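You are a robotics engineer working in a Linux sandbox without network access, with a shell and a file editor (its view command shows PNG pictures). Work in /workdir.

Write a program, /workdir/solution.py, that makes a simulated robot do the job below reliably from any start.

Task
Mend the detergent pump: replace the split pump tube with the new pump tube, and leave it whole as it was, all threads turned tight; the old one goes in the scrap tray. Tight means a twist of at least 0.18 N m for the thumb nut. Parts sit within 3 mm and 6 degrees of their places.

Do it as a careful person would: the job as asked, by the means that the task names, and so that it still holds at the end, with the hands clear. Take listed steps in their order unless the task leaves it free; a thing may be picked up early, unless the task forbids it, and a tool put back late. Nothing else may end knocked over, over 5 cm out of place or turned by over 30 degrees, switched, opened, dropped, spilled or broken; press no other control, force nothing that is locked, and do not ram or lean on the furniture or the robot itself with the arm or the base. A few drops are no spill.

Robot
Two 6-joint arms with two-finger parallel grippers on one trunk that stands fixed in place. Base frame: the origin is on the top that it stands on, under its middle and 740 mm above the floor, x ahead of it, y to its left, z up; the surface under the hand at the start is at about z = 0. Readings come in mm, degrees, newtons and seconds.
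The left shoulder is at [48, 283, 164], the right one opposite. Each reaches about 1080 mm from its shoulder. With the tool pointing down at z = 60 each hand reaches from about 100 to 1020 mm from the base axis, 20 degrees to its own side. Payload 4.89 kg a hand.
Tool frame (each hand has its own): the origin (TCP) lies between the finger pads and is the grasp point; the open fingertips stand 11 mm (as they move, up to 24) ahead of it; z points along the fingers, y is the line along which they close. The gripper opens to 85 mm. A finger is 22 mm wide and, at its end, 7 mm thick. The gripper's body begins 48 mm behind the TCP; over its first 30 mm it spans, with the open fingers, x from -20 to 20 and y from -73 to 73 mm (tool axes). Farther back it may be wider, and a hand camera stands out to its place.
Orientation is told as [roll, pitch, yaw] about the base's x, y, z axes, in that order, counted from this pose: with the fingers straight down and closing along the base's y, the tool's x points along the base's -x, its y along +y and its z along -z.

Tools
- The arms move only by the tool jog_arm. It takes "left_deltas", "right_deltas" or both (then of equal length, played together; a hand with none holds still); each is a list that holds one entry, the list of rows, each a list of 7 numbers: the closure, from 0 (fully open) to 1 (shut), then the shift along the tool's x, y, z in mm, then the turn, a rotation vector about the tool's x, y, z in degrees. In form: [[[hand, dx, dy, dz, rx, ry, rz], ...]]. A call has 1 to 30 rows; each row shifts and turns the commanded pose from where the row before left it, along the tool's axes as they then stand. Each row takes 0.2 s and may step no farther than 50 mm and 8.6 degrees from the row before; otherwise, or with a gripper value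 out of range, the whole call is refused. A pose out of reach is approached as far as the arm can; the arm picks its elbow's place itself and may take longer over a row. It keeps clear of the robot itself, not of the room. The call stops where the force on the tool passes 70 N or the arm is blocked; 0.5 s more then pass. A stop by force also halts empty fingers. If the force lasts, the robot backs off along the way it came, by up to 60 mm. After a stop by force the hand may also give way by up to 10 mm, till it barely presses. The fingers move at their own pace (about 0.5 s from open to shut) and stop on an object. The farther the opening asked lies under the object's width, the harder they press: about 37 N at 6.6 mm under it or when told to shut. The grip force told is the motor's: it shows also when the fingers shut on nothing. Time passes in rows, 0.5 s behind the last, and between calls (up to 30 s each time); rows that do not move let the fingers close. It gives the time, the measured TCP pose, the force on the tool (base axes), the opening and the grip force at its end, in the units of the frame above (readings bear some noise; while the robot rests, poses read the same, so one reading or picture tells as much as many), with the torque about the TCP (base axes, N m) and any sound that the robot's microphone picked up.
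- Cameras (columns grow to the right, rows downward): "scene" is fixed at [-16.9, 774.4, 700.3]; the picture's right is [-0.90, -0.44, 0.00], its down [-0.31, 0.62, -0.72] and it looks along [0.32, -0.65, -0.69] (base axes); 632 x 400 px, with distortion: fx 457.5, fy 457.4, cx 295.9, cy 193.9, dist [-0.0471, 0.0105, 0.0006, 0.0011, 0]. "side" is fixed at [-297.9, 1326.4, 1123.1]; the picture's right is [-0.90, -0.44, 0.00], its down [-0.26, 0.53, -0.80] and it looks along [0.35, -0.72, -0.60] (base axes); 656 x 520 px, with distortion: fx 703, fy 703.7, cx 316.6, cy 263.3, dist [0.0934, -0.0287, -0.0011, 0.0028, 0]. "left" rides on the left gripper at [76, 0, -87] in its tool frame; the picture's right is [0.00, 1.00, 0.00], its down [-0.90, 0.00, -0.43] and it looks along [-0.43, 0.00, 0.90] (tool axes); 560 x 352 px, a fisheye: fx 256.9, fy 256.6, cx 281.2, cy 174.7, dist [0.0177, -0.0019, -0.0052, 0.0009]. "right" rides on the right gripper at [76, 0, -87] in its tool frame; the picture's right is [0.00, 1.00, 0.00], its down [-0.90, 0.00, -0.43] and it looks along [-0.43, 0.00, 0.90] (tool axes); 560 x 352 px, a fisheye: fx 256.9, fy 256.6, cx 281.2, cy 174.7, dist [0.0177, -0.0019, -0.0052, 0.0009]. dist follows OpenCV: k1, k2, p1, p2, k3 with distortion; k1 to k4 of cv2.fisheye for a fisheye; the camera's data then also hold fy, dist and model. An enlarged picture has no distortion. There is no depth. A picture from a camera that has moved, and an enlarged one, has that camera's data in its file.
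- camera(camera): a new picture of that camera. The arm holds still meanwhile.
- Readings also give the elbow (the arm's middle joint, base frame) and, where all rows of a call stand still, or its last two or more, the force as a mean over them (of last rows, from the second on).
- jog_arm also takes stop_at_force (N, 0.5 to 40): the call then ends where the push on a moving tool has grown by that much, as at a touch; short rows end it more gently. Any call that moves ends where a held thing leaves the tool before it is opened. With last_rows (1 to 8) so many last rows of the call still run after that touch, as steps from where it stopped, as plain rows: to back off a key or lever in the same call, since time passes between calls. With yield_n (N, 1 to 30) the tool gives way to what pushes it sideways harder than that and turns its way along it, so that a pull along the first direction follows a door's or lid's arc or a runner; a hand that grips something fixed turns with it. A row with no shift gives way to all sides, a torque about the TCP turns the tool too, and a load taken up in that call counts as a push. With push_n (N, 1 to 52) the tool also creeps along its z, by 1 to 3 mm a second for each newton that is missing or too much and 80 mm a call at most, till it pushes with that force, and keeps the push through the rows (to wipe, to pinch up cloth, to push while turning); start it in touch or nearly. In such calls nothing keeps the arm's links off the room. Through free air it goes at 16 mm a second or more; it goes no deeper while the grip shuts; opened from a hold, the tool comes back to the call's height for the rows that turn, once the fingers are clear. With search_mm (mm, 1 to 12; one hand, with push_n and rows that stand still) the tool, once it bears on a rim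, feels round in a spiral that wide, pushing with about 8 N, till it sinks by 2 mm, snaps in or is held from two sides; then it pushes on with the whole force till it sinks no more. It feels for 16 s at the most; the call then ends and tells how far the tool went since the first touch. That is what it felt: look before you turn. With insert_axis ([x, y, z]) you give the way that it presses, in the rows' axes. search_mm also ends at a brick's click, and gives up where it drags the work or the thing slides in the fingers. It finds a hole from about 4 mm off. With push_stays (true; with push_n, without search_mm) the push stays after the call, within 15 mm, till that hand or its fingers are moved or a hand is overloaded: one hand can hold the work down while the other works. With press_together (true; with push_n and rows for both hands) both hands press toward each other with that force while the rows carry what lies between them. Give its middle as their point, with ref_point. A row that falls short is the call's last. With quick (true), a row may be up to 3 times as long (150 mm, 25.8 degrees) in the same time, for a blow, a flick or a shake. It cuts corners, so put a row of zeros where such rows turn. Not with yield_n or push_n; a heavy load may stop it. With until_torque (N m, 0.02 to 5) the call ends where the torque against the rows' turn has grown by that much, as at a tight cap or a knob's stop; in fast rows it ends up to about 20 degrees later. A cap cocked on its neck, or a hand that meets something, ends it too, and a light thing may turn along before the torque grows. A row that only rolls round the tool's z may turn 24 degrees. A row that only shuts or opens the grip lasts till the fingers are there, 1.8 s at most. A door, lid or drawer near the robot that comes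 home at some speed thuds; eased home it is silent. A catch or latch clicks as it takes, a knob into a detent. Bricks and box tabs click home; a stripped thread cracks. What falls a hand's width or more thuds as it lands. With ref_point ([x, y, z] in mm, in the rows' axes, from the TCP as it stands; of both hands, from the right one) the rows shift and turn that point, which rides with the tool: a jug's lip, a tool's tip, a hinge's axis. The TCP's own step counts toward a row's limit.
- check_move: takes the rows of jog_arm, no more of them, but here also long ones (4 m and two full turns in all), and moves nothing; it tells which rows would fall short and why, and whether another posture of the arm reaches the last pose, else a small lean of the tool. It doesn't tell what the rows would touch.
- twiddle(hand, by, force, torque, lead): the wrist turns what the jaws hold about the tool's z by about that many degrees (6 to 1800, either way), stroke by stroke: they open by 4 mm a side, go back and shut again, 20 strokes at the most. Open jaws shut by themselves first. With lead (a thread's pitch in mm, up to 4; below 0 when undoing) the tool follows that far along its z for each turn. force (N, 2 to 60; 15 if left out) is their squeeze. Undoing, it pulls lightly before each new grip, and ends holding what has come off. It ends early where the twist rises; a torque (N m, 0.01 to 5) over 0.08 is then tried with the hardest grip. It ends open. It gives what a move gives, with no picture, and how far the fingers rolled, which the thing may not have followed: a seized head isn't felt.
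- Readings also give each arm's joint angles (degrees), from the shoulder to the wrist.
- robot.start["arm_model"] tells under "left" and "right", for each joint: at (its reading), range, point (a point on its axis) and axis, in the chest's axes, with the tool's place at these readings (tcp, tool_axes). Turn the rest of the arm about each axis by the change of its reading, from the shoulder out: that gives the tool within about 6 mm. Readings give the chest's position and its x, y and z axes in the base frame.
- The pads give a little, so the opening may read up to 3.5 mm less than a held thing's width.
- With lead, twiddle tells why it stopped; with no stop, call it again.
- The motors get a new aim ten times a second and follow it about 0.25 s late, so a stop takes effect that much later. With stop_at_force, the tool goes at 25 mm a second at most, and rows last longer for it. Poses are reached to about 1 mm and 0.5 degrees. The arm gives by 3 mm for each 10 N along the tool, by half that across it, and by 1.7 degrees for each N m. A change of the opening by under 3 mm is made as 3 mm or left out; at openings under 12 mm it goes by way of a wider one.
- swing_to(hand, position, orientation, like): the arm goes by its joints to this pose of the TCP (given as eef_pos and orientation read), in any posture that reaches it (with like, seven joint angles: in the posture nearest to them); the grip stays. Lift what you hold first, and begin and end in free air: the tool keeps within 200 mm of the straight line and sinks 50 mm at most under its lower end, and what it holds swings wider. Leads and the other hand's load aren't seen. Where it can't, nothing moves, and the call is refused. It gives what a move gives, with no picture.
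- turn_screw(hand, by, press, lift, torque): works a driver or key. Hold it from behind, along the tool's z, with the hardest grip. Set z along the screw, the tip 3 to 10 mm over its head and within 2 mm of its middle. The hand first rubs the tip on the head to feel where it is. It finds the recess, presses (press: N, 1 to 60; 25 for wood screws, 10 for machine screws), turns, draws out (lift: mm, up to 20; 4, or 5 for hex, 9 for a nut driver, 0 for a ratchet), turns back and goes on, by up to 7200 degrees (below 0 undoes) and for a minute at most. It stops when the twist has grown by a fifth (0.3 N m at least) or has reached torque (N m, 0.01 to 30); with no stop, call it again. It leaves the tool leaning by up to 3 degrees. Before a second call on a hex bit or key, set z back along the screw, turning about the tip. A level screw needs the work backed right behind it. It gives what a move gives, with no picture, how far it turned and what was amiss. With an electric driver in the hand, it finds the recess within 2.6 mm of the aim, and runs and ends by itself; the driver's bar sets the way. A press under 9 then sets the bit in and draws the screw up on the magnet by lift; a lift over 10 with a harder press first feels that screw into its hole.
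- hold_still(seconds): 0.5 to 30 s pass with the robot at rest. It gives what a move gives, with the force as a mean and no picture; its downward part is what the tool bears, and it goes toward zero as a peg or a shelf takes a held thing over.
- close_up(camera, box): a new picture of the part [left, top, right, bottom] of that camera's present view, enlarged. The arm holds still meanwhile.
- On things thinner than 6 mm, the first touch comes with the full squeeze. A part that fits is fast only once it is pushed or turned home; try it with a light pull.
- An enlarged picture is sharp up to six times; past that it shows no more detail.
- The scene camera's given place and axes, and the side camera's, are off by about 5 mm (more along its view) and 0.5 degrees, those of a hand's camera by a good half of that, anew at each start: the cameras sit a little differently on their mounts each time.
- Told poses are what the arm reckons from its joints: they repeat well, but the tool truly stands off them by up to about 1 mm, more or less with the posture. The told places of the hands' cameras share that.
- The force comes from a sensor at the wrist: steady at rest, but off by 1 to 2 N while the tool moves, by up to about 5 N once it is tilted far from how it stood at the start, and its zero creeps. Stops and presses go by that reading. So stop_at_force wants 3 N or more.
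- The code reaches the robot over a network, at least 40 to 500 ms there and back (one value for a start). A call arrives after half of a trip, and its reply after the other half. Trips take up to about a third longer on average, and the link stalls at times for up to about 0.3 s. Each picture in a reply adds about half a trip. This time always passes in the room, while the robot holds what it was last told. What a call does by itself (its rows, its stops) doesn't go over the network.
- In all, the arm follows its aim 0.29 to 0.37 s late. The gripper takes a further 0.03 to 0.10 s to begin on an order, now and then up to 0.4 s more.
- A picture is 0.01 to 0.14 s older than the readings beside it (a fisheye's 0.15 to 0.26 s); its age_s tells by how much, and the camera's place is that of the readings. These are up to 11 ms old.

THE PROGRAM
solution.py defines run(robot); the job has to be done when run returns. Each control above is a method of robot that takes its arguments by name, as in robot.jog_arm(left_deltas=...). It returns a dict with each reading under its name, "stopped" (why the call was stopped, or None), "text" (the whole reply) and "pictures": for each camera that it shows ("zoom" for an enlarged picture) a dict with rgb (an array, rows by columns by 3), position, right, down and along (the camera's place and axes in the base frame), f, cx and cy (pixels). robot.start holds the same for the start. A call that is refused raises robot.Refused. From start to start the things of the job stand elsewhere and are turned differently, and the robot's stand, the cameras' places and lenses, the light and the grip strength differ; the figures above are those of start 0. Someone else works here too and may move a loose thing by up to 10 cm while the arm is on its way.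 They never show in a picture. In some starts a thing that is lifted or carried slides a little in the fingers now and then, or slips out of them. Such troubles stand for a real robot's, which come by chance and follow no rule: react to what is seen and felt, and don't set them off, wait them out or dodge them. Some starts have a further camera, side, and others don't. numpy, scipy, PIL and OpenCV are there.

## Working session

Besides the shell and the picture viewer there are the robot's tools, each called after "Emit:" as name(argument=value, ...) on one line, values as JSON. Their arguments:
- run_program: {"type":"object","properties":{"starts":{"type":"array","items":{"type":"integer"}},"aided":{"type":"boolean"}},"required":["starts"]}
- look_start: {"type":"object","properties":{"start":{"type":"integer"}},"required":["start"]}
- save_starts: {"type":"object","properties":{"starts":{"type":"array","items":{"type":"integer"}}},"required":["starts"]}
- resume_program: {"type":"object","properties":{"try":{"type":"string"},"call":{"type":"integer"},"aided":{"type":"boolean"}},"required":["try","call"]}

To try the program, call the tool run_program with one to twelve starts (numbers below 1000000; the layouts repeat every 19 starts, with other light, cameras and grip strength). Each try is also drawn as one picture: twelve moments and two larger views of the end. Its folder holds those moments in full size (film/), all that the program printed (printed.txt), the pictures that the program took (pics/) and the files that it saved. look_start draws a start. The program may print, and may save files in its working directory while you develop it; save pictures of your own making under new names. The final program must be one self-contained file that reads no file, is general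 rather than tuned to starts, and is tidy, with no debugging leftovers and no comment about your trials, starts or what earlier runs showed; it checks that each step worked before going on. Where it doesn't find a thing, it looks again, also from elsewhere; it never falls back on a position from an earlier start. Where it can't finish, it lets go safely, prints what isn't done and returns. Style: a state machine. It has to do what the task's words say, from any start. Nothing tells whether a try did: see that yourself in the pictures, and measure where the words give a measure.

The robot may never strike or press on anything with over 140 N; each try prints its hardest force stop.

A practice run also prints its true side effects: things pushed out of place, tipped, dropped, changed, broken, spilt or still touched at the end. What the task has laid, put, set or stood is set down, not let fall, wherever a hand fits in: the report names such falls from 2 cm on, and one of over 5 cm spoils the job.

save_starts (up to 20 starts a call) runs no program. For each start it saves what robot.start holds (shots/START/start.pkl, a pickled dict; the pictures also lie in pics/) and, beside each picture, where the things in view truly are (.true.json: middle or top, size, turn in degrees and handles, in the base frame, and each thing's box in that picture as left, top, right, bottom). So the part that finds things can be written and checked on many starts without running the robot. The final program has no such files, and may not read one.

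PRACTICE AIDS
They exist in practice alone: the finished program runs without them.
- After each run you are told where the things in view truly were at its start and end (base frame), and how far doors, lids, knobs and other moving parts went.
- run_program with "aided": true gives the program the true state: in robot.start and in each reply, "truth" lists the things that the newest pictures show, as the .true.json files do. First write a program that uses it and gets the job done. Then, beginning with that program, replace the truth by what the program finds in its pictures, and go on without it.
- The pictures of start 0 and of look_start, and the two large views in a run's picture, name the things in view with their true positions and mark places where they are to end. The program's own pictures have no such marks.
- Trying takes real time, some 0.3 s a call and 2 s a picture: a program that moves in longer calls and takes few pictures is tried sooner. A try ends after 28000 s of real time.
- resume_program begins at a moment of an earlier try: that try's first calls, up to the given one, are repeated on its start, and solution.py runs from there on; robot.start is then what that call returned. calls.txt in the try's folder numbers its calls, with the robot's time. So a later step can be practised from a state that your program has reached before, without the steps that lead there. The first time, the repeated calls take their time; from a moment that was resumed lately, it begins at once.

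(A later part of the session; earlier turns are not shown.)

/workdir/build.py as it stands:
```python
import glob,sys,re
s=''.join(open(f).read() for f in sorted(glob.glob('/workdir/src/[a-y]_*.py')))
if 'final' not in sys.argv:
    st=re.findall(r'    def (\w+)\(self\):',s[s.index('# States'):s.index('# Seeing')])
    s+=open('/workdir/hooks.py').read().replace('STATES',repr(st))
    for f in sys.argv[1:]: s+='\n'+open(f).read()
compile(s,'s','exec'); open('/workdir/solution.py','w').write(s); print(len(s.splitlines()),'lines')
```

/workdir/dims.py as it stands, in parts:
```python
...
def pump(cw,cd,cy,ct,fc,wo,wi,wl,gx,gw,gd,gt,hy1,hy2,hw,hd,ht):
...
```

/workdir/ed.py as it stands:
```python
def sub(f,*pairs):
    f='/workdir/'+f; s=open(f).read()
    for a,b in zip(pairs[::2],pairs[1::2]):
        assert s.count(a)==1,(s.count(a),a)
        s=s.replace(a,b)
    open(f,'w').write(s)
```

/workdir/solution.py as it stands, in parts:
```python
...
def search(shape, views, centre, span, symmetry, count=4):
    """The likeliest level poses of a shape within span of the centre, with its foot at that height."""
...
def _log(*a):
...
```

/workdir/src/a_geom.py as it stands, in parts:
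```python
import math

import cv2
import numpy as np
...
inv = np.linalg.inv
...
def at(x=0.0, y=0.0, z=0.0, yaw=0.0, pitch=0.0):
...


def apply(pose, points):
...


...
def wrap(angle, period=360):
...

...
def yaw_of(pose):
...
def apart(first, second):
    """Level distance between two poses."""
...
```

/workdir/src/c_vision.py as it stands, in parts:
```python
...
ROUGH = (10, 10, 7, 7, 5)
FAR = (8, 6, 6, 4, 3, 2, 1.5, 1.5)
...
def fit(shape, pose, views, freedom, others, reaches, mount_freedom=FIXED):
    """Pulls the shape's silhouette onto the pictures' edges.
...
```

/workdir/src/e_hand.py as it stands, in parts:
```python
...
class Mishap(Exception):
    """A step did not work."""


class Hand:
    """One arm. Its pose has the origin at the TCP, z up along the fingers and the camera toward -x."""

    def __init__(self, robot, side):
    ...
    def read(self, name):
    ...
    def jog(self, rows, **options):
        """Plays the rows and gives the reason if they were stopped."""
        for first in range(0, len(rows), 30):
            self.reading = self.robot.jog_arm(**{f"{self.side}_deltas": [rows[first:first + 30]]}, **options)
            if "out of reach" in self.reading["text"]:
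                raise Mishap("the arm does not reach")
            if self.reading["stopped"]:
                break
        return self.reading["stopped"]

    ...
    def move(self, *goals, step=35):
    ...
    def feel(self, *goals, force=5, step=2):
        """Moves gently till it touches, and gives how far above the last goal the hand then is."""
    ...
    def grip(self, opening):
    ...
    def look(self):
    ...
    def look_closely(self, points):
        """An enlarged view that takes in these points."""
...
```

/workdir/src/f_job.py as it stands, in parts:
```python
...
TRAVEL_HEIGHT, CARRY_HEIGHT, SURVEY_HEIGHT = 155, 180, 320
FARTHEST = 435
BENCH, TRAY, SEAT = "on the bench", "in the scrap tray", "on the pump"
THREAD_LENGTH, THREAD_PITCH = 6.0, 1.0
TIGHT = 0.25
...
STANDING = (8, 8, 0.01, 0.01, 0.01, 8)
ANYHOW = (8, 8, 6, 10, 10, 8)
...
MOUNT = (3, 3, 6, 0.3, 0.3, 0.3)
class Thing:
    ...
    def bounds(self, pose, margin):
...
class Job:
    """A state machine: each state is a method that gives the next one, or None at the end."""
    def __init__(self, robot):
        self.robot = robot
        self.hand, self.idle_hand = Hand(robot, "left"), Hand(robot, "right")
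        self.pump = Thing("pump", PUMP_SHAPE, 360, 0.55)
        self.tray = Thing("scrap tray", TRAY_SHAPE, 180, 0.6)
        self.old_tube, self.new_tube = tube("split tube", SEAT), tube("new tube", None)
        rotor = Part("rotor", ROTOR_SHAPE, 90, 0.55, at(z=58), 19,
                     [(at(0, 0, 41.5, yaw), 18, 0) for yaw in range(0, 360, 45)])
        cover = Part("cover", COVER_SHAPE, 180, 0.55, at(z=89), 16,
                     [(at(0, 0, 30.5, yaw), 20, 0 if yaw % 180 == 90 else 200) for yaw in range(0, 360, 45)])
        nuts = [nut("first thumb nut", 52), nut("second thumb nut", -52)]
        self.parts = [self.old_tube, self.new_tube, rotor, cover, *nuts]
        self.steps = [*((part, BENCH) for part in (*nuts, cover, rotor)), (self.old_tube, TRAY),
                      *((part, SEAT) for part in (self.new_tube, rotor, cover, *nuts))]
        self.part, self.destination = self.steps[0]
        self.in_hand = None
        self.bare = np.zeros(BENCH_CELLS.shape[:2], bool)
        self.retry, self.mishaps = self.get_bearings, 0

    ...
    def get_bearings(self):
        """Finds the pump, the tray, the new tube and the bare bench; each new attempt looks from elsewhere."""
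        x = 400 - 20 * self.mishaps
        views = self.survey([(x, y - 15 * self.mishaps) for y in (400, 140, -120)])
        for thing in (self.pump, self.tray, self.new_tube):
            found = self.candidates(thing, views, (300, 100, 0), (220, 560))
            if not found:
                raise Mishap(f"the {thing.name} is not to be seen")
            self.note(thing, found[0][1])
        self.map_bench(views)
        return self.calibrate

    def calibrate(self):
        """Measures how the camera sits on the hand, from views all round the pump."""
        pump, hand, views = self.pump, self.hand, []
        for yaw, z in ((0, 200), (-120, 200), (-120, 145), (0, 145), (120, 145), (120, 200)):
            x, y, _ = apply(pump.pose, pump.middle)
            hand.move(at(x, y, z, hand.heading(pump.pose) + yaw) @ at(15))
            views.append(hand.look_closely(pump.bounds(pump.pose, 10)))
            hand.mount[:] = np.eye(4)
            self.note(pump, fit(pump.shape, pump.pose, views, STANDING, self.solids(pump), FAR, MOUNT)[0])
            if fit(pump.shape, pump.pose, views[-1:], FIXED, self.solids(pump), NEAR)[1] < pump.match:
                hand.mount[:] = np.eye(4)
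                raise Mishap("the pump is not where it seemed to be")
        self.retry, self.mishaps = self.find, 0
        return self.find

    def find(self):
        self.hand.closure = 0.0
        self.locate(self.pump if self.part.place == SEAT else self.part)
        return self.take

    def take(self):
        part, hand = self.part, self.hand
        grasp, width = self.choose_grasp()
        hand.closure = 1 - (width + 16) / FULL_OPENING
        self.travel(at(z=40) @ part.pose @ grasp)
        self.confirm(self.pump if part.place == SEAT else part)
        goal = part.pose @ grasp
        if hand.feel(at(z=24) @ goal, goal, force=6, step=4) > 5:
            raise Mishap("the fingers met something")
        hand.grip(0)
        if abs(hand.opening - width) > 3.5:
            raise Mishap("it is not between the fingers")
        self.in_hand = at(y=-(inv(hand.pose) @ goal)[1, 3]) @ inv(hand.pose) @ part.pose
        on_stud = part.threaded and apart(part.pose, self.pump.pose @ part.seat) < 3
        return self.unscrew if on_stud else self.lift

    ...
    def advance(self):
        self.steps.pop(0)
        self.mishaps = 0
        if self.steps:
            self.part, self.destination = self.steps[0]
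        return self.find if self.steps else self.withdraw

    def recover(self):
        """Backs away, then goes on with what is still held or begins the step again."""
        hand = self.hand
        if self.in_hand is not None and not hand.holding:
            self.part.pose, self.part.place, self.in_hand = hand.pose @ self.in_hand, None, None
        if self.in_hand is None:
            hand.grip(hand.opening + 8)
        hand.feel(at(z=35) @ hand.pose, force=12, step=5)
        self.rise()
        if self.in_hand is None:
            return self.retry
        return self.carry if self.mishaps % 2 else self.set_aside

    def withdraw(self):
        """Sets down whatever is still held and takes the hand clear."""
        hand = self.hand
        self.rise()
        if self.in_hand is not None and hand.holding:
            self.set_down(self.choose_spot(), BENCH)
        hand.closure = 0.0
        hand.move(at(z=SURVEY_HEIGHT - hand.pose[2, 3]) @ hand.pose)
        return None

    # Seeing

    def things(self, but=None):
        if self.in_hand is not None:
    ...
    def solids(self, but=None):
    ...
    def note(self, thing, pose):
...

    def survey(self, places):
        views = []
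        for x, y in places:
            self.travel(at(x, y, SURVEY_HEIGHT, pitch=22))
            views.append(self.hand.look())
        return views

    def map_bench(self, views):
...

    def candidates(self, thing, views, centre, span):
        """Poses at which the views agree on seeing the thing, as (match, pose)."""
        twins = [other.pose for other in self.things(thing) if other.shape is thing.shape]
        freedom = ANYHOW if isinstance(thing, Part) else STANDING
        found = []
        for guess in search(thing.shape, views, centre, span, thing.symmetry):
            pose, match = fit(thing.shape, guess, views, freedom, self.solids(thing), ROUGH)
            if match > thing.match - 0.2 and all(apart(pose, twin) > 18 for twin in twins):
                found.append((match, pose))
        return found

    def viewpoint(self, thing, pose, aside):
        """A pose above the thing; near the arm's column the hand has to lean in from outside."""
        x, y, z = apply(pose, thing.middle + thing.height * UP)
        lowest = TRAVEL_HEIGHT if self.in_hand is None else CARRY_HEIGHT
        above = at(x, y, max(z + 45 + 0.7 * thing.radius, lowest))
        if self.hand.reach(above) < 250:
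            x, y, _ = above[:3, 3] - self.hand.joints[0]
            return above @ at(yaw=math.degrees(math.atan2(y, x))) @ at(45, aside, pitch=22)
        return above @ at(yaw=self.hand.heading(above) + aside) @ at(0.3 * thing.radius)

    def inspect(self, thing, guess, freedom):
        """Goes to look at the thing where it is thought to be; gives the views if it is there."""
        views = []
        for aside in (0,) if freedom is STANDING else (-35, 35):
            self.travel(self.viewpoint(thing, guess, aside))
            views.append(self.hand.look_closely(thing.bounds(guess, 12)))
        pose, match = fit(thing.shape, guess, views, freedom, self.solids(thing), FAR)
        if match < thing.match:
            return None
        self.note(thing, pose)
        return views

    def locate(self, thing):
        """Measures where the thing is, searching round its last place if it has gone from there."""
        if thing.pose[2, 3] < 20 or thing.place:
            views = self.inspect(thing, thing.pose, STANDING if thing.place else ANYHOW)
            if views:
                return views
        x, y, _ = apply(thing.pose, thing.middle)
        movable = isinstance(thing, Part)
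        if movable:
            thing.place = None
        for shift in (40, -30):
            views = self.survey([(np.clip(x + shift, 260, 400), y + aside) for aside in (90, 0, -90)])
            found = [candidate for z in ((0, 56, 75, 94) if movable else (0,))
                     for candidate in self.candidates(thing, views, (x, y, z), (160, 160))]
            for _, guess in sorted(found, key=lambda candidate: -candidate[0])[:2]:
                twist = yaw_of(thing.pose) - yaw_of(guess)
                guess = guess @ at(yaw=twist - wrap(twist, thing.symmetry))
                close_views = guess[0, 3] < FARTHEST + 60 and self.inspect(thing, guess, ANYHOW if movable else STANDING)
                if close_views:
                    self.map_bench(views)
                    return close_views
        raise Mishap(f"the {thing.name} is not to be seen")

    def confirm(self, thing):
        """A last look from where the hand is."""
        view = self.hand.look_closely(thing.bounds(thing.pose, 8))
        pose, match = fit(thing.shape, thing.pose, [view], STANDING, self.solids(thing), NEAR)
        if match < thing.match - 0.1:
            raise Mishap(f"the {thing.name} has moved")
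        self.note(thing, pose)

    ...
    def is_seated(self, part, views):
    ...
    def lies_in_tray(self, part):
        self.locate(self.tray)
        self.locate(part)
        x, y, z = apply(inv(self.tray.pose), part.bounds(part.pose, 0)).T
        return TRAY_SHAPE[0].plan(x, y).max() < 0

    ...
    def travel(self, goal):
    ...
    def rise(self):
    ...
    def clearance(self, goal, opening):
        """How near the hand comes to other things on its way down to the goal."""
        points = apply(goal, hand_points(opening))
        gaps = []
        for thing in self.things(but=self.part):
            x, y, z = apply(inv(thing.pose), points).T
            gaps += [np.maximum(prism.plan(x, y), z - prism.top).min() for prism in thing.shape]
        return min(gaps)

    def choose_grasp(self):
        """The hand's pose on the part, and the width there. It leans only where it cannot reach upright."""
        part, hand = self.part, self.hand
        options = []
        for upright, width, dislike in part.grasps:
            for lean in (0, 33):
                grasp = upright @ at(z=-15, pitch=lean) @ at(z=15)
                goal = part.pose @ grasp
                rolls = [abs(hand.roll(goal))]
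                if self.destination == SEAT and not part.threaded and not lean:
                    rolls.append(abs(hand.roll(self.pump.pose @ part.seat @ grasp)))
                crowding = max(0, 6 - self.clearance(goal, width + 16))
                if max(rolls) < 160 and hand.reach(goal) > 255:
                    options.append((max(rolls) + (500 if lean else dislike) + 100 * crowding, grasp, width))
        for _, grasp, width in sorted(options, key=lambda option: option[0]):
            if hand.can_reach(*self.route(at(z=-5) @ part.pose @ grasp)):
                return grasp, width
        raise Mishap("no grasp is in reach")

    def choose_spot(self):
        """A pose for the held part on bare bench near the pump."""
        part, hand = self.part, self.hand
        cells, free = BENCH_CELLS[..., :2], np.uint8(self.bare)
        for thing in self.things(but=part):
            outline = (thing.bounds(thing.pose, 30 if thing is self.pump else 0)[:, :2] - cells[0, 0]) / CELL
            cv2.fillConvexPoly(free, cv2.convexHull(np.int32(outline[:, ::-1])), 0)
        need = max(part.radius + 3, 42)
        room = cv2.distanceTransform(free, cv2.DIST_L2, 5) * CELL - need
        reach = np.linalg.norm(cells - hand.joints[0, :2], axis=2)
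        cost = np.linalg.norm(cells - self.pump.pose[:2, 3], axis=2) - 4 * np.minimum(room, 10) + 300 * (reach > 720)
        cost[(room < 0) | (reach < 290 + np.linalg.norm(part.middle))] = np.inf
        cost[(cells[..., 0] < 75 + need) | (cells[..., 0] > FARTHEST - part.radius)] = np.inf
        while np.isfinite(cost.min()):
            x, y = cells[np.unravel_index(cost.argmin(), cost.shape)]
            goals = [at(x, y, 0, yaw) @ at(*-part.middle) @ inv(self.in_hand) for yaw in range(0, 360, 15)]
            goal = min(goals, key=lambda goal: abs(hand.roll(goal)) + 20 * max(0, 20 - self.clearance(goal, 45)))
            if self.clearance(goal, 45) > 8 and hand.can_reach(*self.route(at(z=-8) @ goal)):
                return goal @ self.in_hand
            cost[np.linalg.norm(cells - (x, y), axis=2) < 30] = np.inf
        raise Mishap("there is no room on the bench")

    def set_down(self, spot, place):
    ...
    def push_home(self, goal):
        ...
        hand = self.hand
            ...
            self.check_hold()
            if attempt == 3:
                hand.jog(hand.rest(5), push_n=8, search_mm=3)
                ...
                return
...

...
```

View /workdir/v/m1.png

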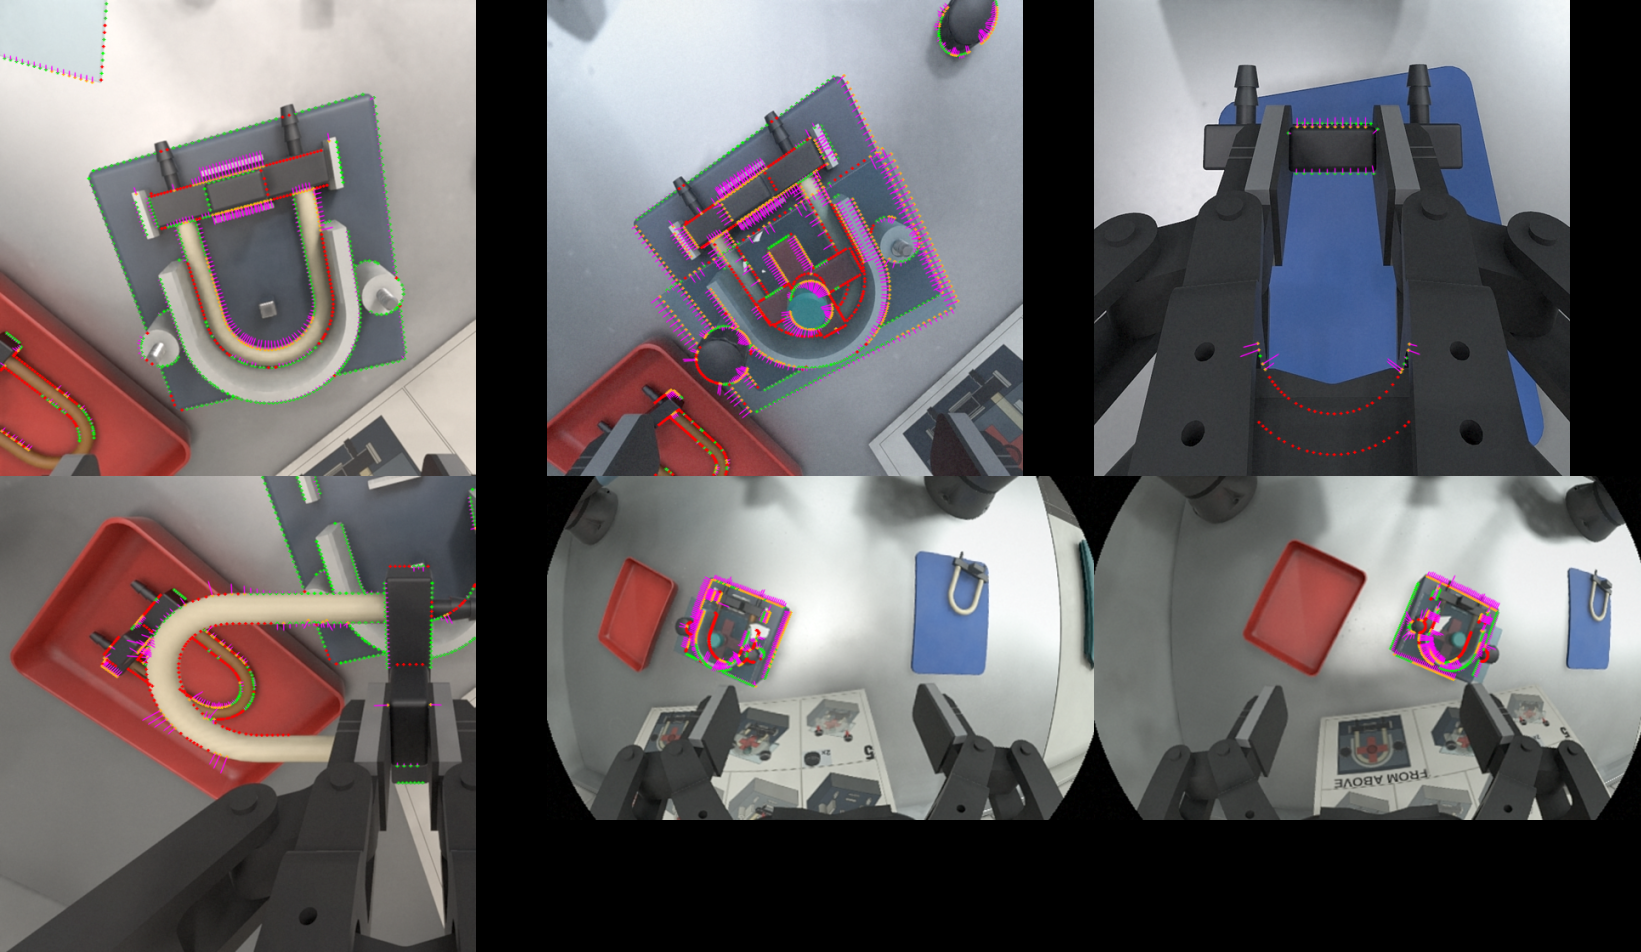

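```bash
cd /workdir && cp -r src src_011 && python3 - <<'E'
from ed import sub
sub('src/a_geom.py','import math\n','import math\nfrom contextlib import suppress\n')
sub('src/e_hand.py','''    """A step did not work."""
''','''    """A step did not work."""


class OutOfReach(Mishap):
    """The arm went only as far as it could."""
''','raise Mishap("the arm does not reach")','raise OutOfReach("the arm does not reach")')
sub('src/f_job.py',
'FARTHEST = 435\n','FARTHEST = 435\nWHOLE_BENCH = (300, 100), (220, 560)\n',
'''        self.in_hand = None
        self.bare =''','''        self.in_hand = self.taken_from = None
        self.bare =''',
'''        """Finds the pump, the tray, the new tube and the bare bench; each new attempt looks from elsewhere."""
        x = 400 - 20 * self.mishaps
        views = self.survey([(x, y - 15 * self.mishaps) for y in (400, 140, -120)])
        for thing in (self.pump, self.tray, self.new_tube):
            found = self.candidates(thing, views, (300, 100, 0), (220, 560))
            if not found:
                raise Mishap(f"the {thing.name} is not to be seen")
            self.note(thing, found[0][1])
''','''        """Finds the pump, the tray, the new tube and the bare bench."""
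        views = self.survey(*WHOLE_BENCH)
        for thing in (self.pump, self.tray, self.new_tube):
            found = self.candidates(thing, views, *WHOLE_BENCH)
            if not found:
                raise Mishap(f"the {thing.name} is not to be seen")
            self.note(thing, found[0])
''',
'''            hand.mount[:] = np.eye(4)
            self.note(pump, fit(pump.shape, pump.pose, views, STANDING, self.solids(pump), FAR, MOUNT)[0])
''','''            hand.mount[:] = np.eye(4)
            if len(views) == 1:
                guesses = [pump.pose @ at(*pump.middle, quarter) @ at(*-pump.middle) for quarter in (0, 90, 180, 270)]
                self.note(pump, best_first(fit(pump.shape, guess, views, STANDING, (), FAR) for guess in guesses)[0])
            self.note(pump, fit(pump.shape, pump.pose, views, STANDING, self.solids(pump), FAR, MOUNT)[0])
''',
'''        self.in_hand = at(y=-(inv(hand.pose) @ goal)[1, 3])''','''        self.taken_from = part.pose
        self.in_hand = at(y=-(inv(hand.pose) @ goal)[1, 3])''',
'''        self.hand.closure = 0.0
        if not self.is_seated(self.part, self.locate(self.pump)):
''','''        self.hand.closure = 0.0
        views = self.locate(self.pump) + self.views_of(self.pump, self.pump.pose, (-100, 100))
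        if not self.is_seated(self.part, views):
''',
'''        return self.find if self.steps else self.withdraw

''','''        return self.find if self.steps else self.review

    def review(self):
        """Makes sure that the split tube is still in the tray."""
        self.part, self.destination = self.old_tube, TRAY
        self.steps.append((self.part, self.destination))
        if not self.lies_in_tray(self.part):
            return self.find
        self.steps.pop()
        return self.withdraw

''',
'''            self.part.pose, self.part.place, self.in_hand = hand.pose @ self.in_hand, None, None
        if self.in_hand is None:
            hand.grip(hand.opening + 8)
        hand.feel(at(z=35) @ hand.pose, force=12, step=5)
        self.rise()
''','''            lost = hand.pose @ self.in_hand
            self.part.pose = self.taken_from if apart(lost, self.taken_from) < 20 else at(*lost[:2, 3], 0, yaw_of(lost))
            self.part.place = self.in_hand = None
        if self.in_hand is None:
            hand.grip(hand.opening + 8)
        with suppress(OutOfReach):
            if hand.pose[2, 3] < TRAVEL_HEIGHT:
                hand.feel(at(z=35) @ hand.pose, force=12, step=5)
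            self.rise()
''',
'''        if self.in_hand is not None and hand.holding:
            self.set_down(self.choose_spot(), BENCH)
        hand.closure = 0.0
        hand.move(at(z=SURVEY_HEIGHT - hand.pose[2, 3]) @ hand.pose)
        return None
''','''        if self.in_hand is not None and hand.holding:
            try:
                self.set_down(self.choose_spot(), BENCH)
            except Mishap:
                self.set_down(self.taken_from, None)
        hand.closure = 0.0
        self.travel(at(350, 100, SURVEY_HEIGHT))
        return None
''',
'''    def survey(self, places):
        views = []
        for x, y in places:
            self.travel(at(x, y, SURVEY_HEIGHT, pitch=22))
            views.append(self.hand.look())
        return views
''','''    def survey(self, centre, span):
        """Three views of a stretch of the bench from high up, and from elsewhere after each mishap."""
        views = []
        x, y = np.clip(centre[0] + span[0] - 120, 300, 400) - 12 * self.mishaps, centre[1] + 20 - 12 * self.mishaps
        for aside in (0.5, 0, -0.45):
            with suppress(OutOfReach):
                self.travel(at(x, np.clip(y + aside * span[1], -260, 520), SURVEY_HEIGHT, pitch=22))
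            views.append(self.hand.look())
        return views
''',
'''    def candidates(self, thing, views, centre, span):
        """Poses at which the views agree on seeing the thing, as (match, pose)."""
        twins = [other.pose for other in self.things(thing) if other.shape is thing.shape]
        freedom = ANYHOW if isinstance(thing, Part) else STANDING
        found = []
        for guess in search(thing.shape, views, centre, span, thing.symmetry):
            pose, match = fit(thing.shape, guess, views, freedom, self.solids(thing), ROUGH)
            if match > thing.match - 0.2 and all(apart(pose, twin) > 18 for twin in twins):
                found.append((match, pose))
        return found
''','''    def candidates(self, thing, views, centre, span, heights=(0,)):
        """Poses at which the views agree on seeing the thing, the likeliest first."""
        twins = [other.pose for other in self.things(thing) if other.shape is thing.shape]
        freedom = ANYHOW if isinstance(thing, Part) else STANDING
        fits = [fit(thing.shape, guess, views, freedom, self.solids(thing), ROUGH)
                for z in heights for guess in search(thing.shape, views, (*centre, z), span, thing.symmetry)]
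        return best_first((pose, match) for pose, match in fits
                          if match > thing.match / 2 and all(apart(pose, twin) > 18 for twin in twins))
''',
'above = at(x, y, max(','above = at(min(x, FARTHEST - 25), y, max(',
'''    def inspect(self, thing, guess, freedom):
        """Goes to look at the thing where it is thought to be; gives the views if it is there."""
        views = []
        for aside in (0,) if freedom is STANDING else (-35, 35):
            self.travel(self.viewpoint(thing, guess, aside))
            views.append(self.hand.look_closely(thing.bounds(guess, 12)))
''','''    def views_of(self, thing, pose, asides):
        views = []
        for aside in asides:
            with suppress(OutOfReach):
                self.travel(self.viewpoint(thing, pose, aside))
            views.append(self.hand.look_closely(thing.bounds(pose, 12)))
        return views

    def inspect(self, thing, guess, freedom):
        """Goes to look at the thing where it is thought to be; gives the views if it is there."""
        views = self.views_of(thing, guess, (0,) if freedom is STANDING else (-35, 35))
''',
'for lean in (0, 33):','for lean in (0, 33, 45):',
'(500 if lean else dislike)','(15 * lean or dislike)',
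'''        gaps = []
''','''        gaps = [(FARTHEST + 0.3 * points[:, 2] - points[:, 0]).min()]
''',
'x, y, z = apply(inv(self.tray.pose)','x, y, _ = apply(inv(self.tray.pose)',
'if attempt == 3:','if attempt == 3 and self.mishaps:',
'''        reach = np.linalg.norm(cells - hand.joints[0, :2], axis=2)
        cost = np.linalg.norm(cells - self.pump.pose[:2, 3], axis=2) - 4 * np.minimum(room, 10) + 300 * (reach > 720)
''','''        reach, from_idle_arm, from_pump = (np.linalg.norm(cells - point[:2], axis=2) for point in
                                           (hand.joints[0], self.idle_hand.joints[0], self.pump.pose[:3, 3]))
        cost = from_pump - 4 * np.minimum(room, 10) + 300 * ((reach > 720) | (from_idle_arm < 380))
''')
s=open('src/f_job.py').read()
a=s.index('    def locate(self'); b=s.index('    def confirm(')
s=s[:a]+'''    def locate(self, thing):
        """Measures where the thing is: at its last place, else round there, else anywhere on the bench."""
        close_views = self.inspect(thing, thing.pose, STANDING if thing.place else ANYHOW)
        if close_views:
            return close_views
        freedom, heights = STANDING, (0,)
        if isinstance(thing, Part):
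            thing.place, freedom, heights = None, ANYHOW, (0, 56, 75, 94)
        for area in ((apply(thing.pose, thing.middle)[:2], (160, 160)), WHOLE_BENCH):
            views = self.survey(*area)
            for guess in self.candidates(thing, views, *area, heights)[:3]:
                twist = yaw_of(thing.pose) - yaw_of(guess)
                close_views = self.inspect(thing, guess @ at(yaw=twist - wrap(twist, thing.symmetry)), freedom)
                if close_views:
                    self.map_bench(views)
                    return close_views
        raise Mishap(f"the {thing.name} is not to be seen")

'''+s[b:]
open('src/f_job.py','w').write(s)
s=open('src/c_vision.py').read()
s+='''def best_first(fits):
    return [pose for pose, _ in sorted(fits, key=lambda fitted: -fitted[1])]


'''
open('src/c_vision.py','w').write(s)
E
cat > inj1.py <<'E'
# fault injection: let go of each part once, early in its lift
_rng=None
_carry=Job.carry
_done=set()
def carry(self):
    global _rng
    if _rng is None: _rng=np.random.default_rng(int(self.robot.start['pictures']['left']['rgb'].sum()))
    key=(self.part.name,self.destination)
    if key not in _done and (not self.part.threaded or self.destination==SEAT or _rng.random()<.3):
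        h=self.hand; c=h.closure; up=max(2,self.taken_from[2,3]+_rng.uniform(22,42)-(h.pose@self.in_hand)[2,3])
        o=1-(h.opening+10)/85; dx,dy=_rng.normal(0,1.5,2) if up>4 else (0,0)
        _log('INJECT drop',key,'up %.0f'%up,dx,dy)
        h.jog([[c,dx,dy,-up,0,0,0],[c,0,0,0,0,0,0],[o,0,0,0,0,0,0],[o,0,0,0,0,0,0],[o,0,0,-25,0,0,0],[c,0,0,0,0,0,0]])
    _done.add(key)
    return _carry(self)
Job.carry=carry
E
tail -12 src/c_vision.py; python3 build.py inj1.py; python3 -m pyflakes solution.py | head
```

```text
                                   slopes.T @ (weights * offsets) - stiffness * moved)
        moved += step
        pose = nudge(pose, step[:6])
        views[0].mount[:] = nudge(views[0].mount, step[6:])
    enough = 0.4 * sum(len(prism.points) for prism in shape)
    return pose, np.sum(trust * (abs(offsets - slopes @ step) < 0.5)) / max(len(offsets), enough)


def best_first(fits):
    return [pose for pose, _ in sorted(fits, key=lambda fitted: -fitted[1])]
1008 lines
python3.13: No module named pyflakes
```

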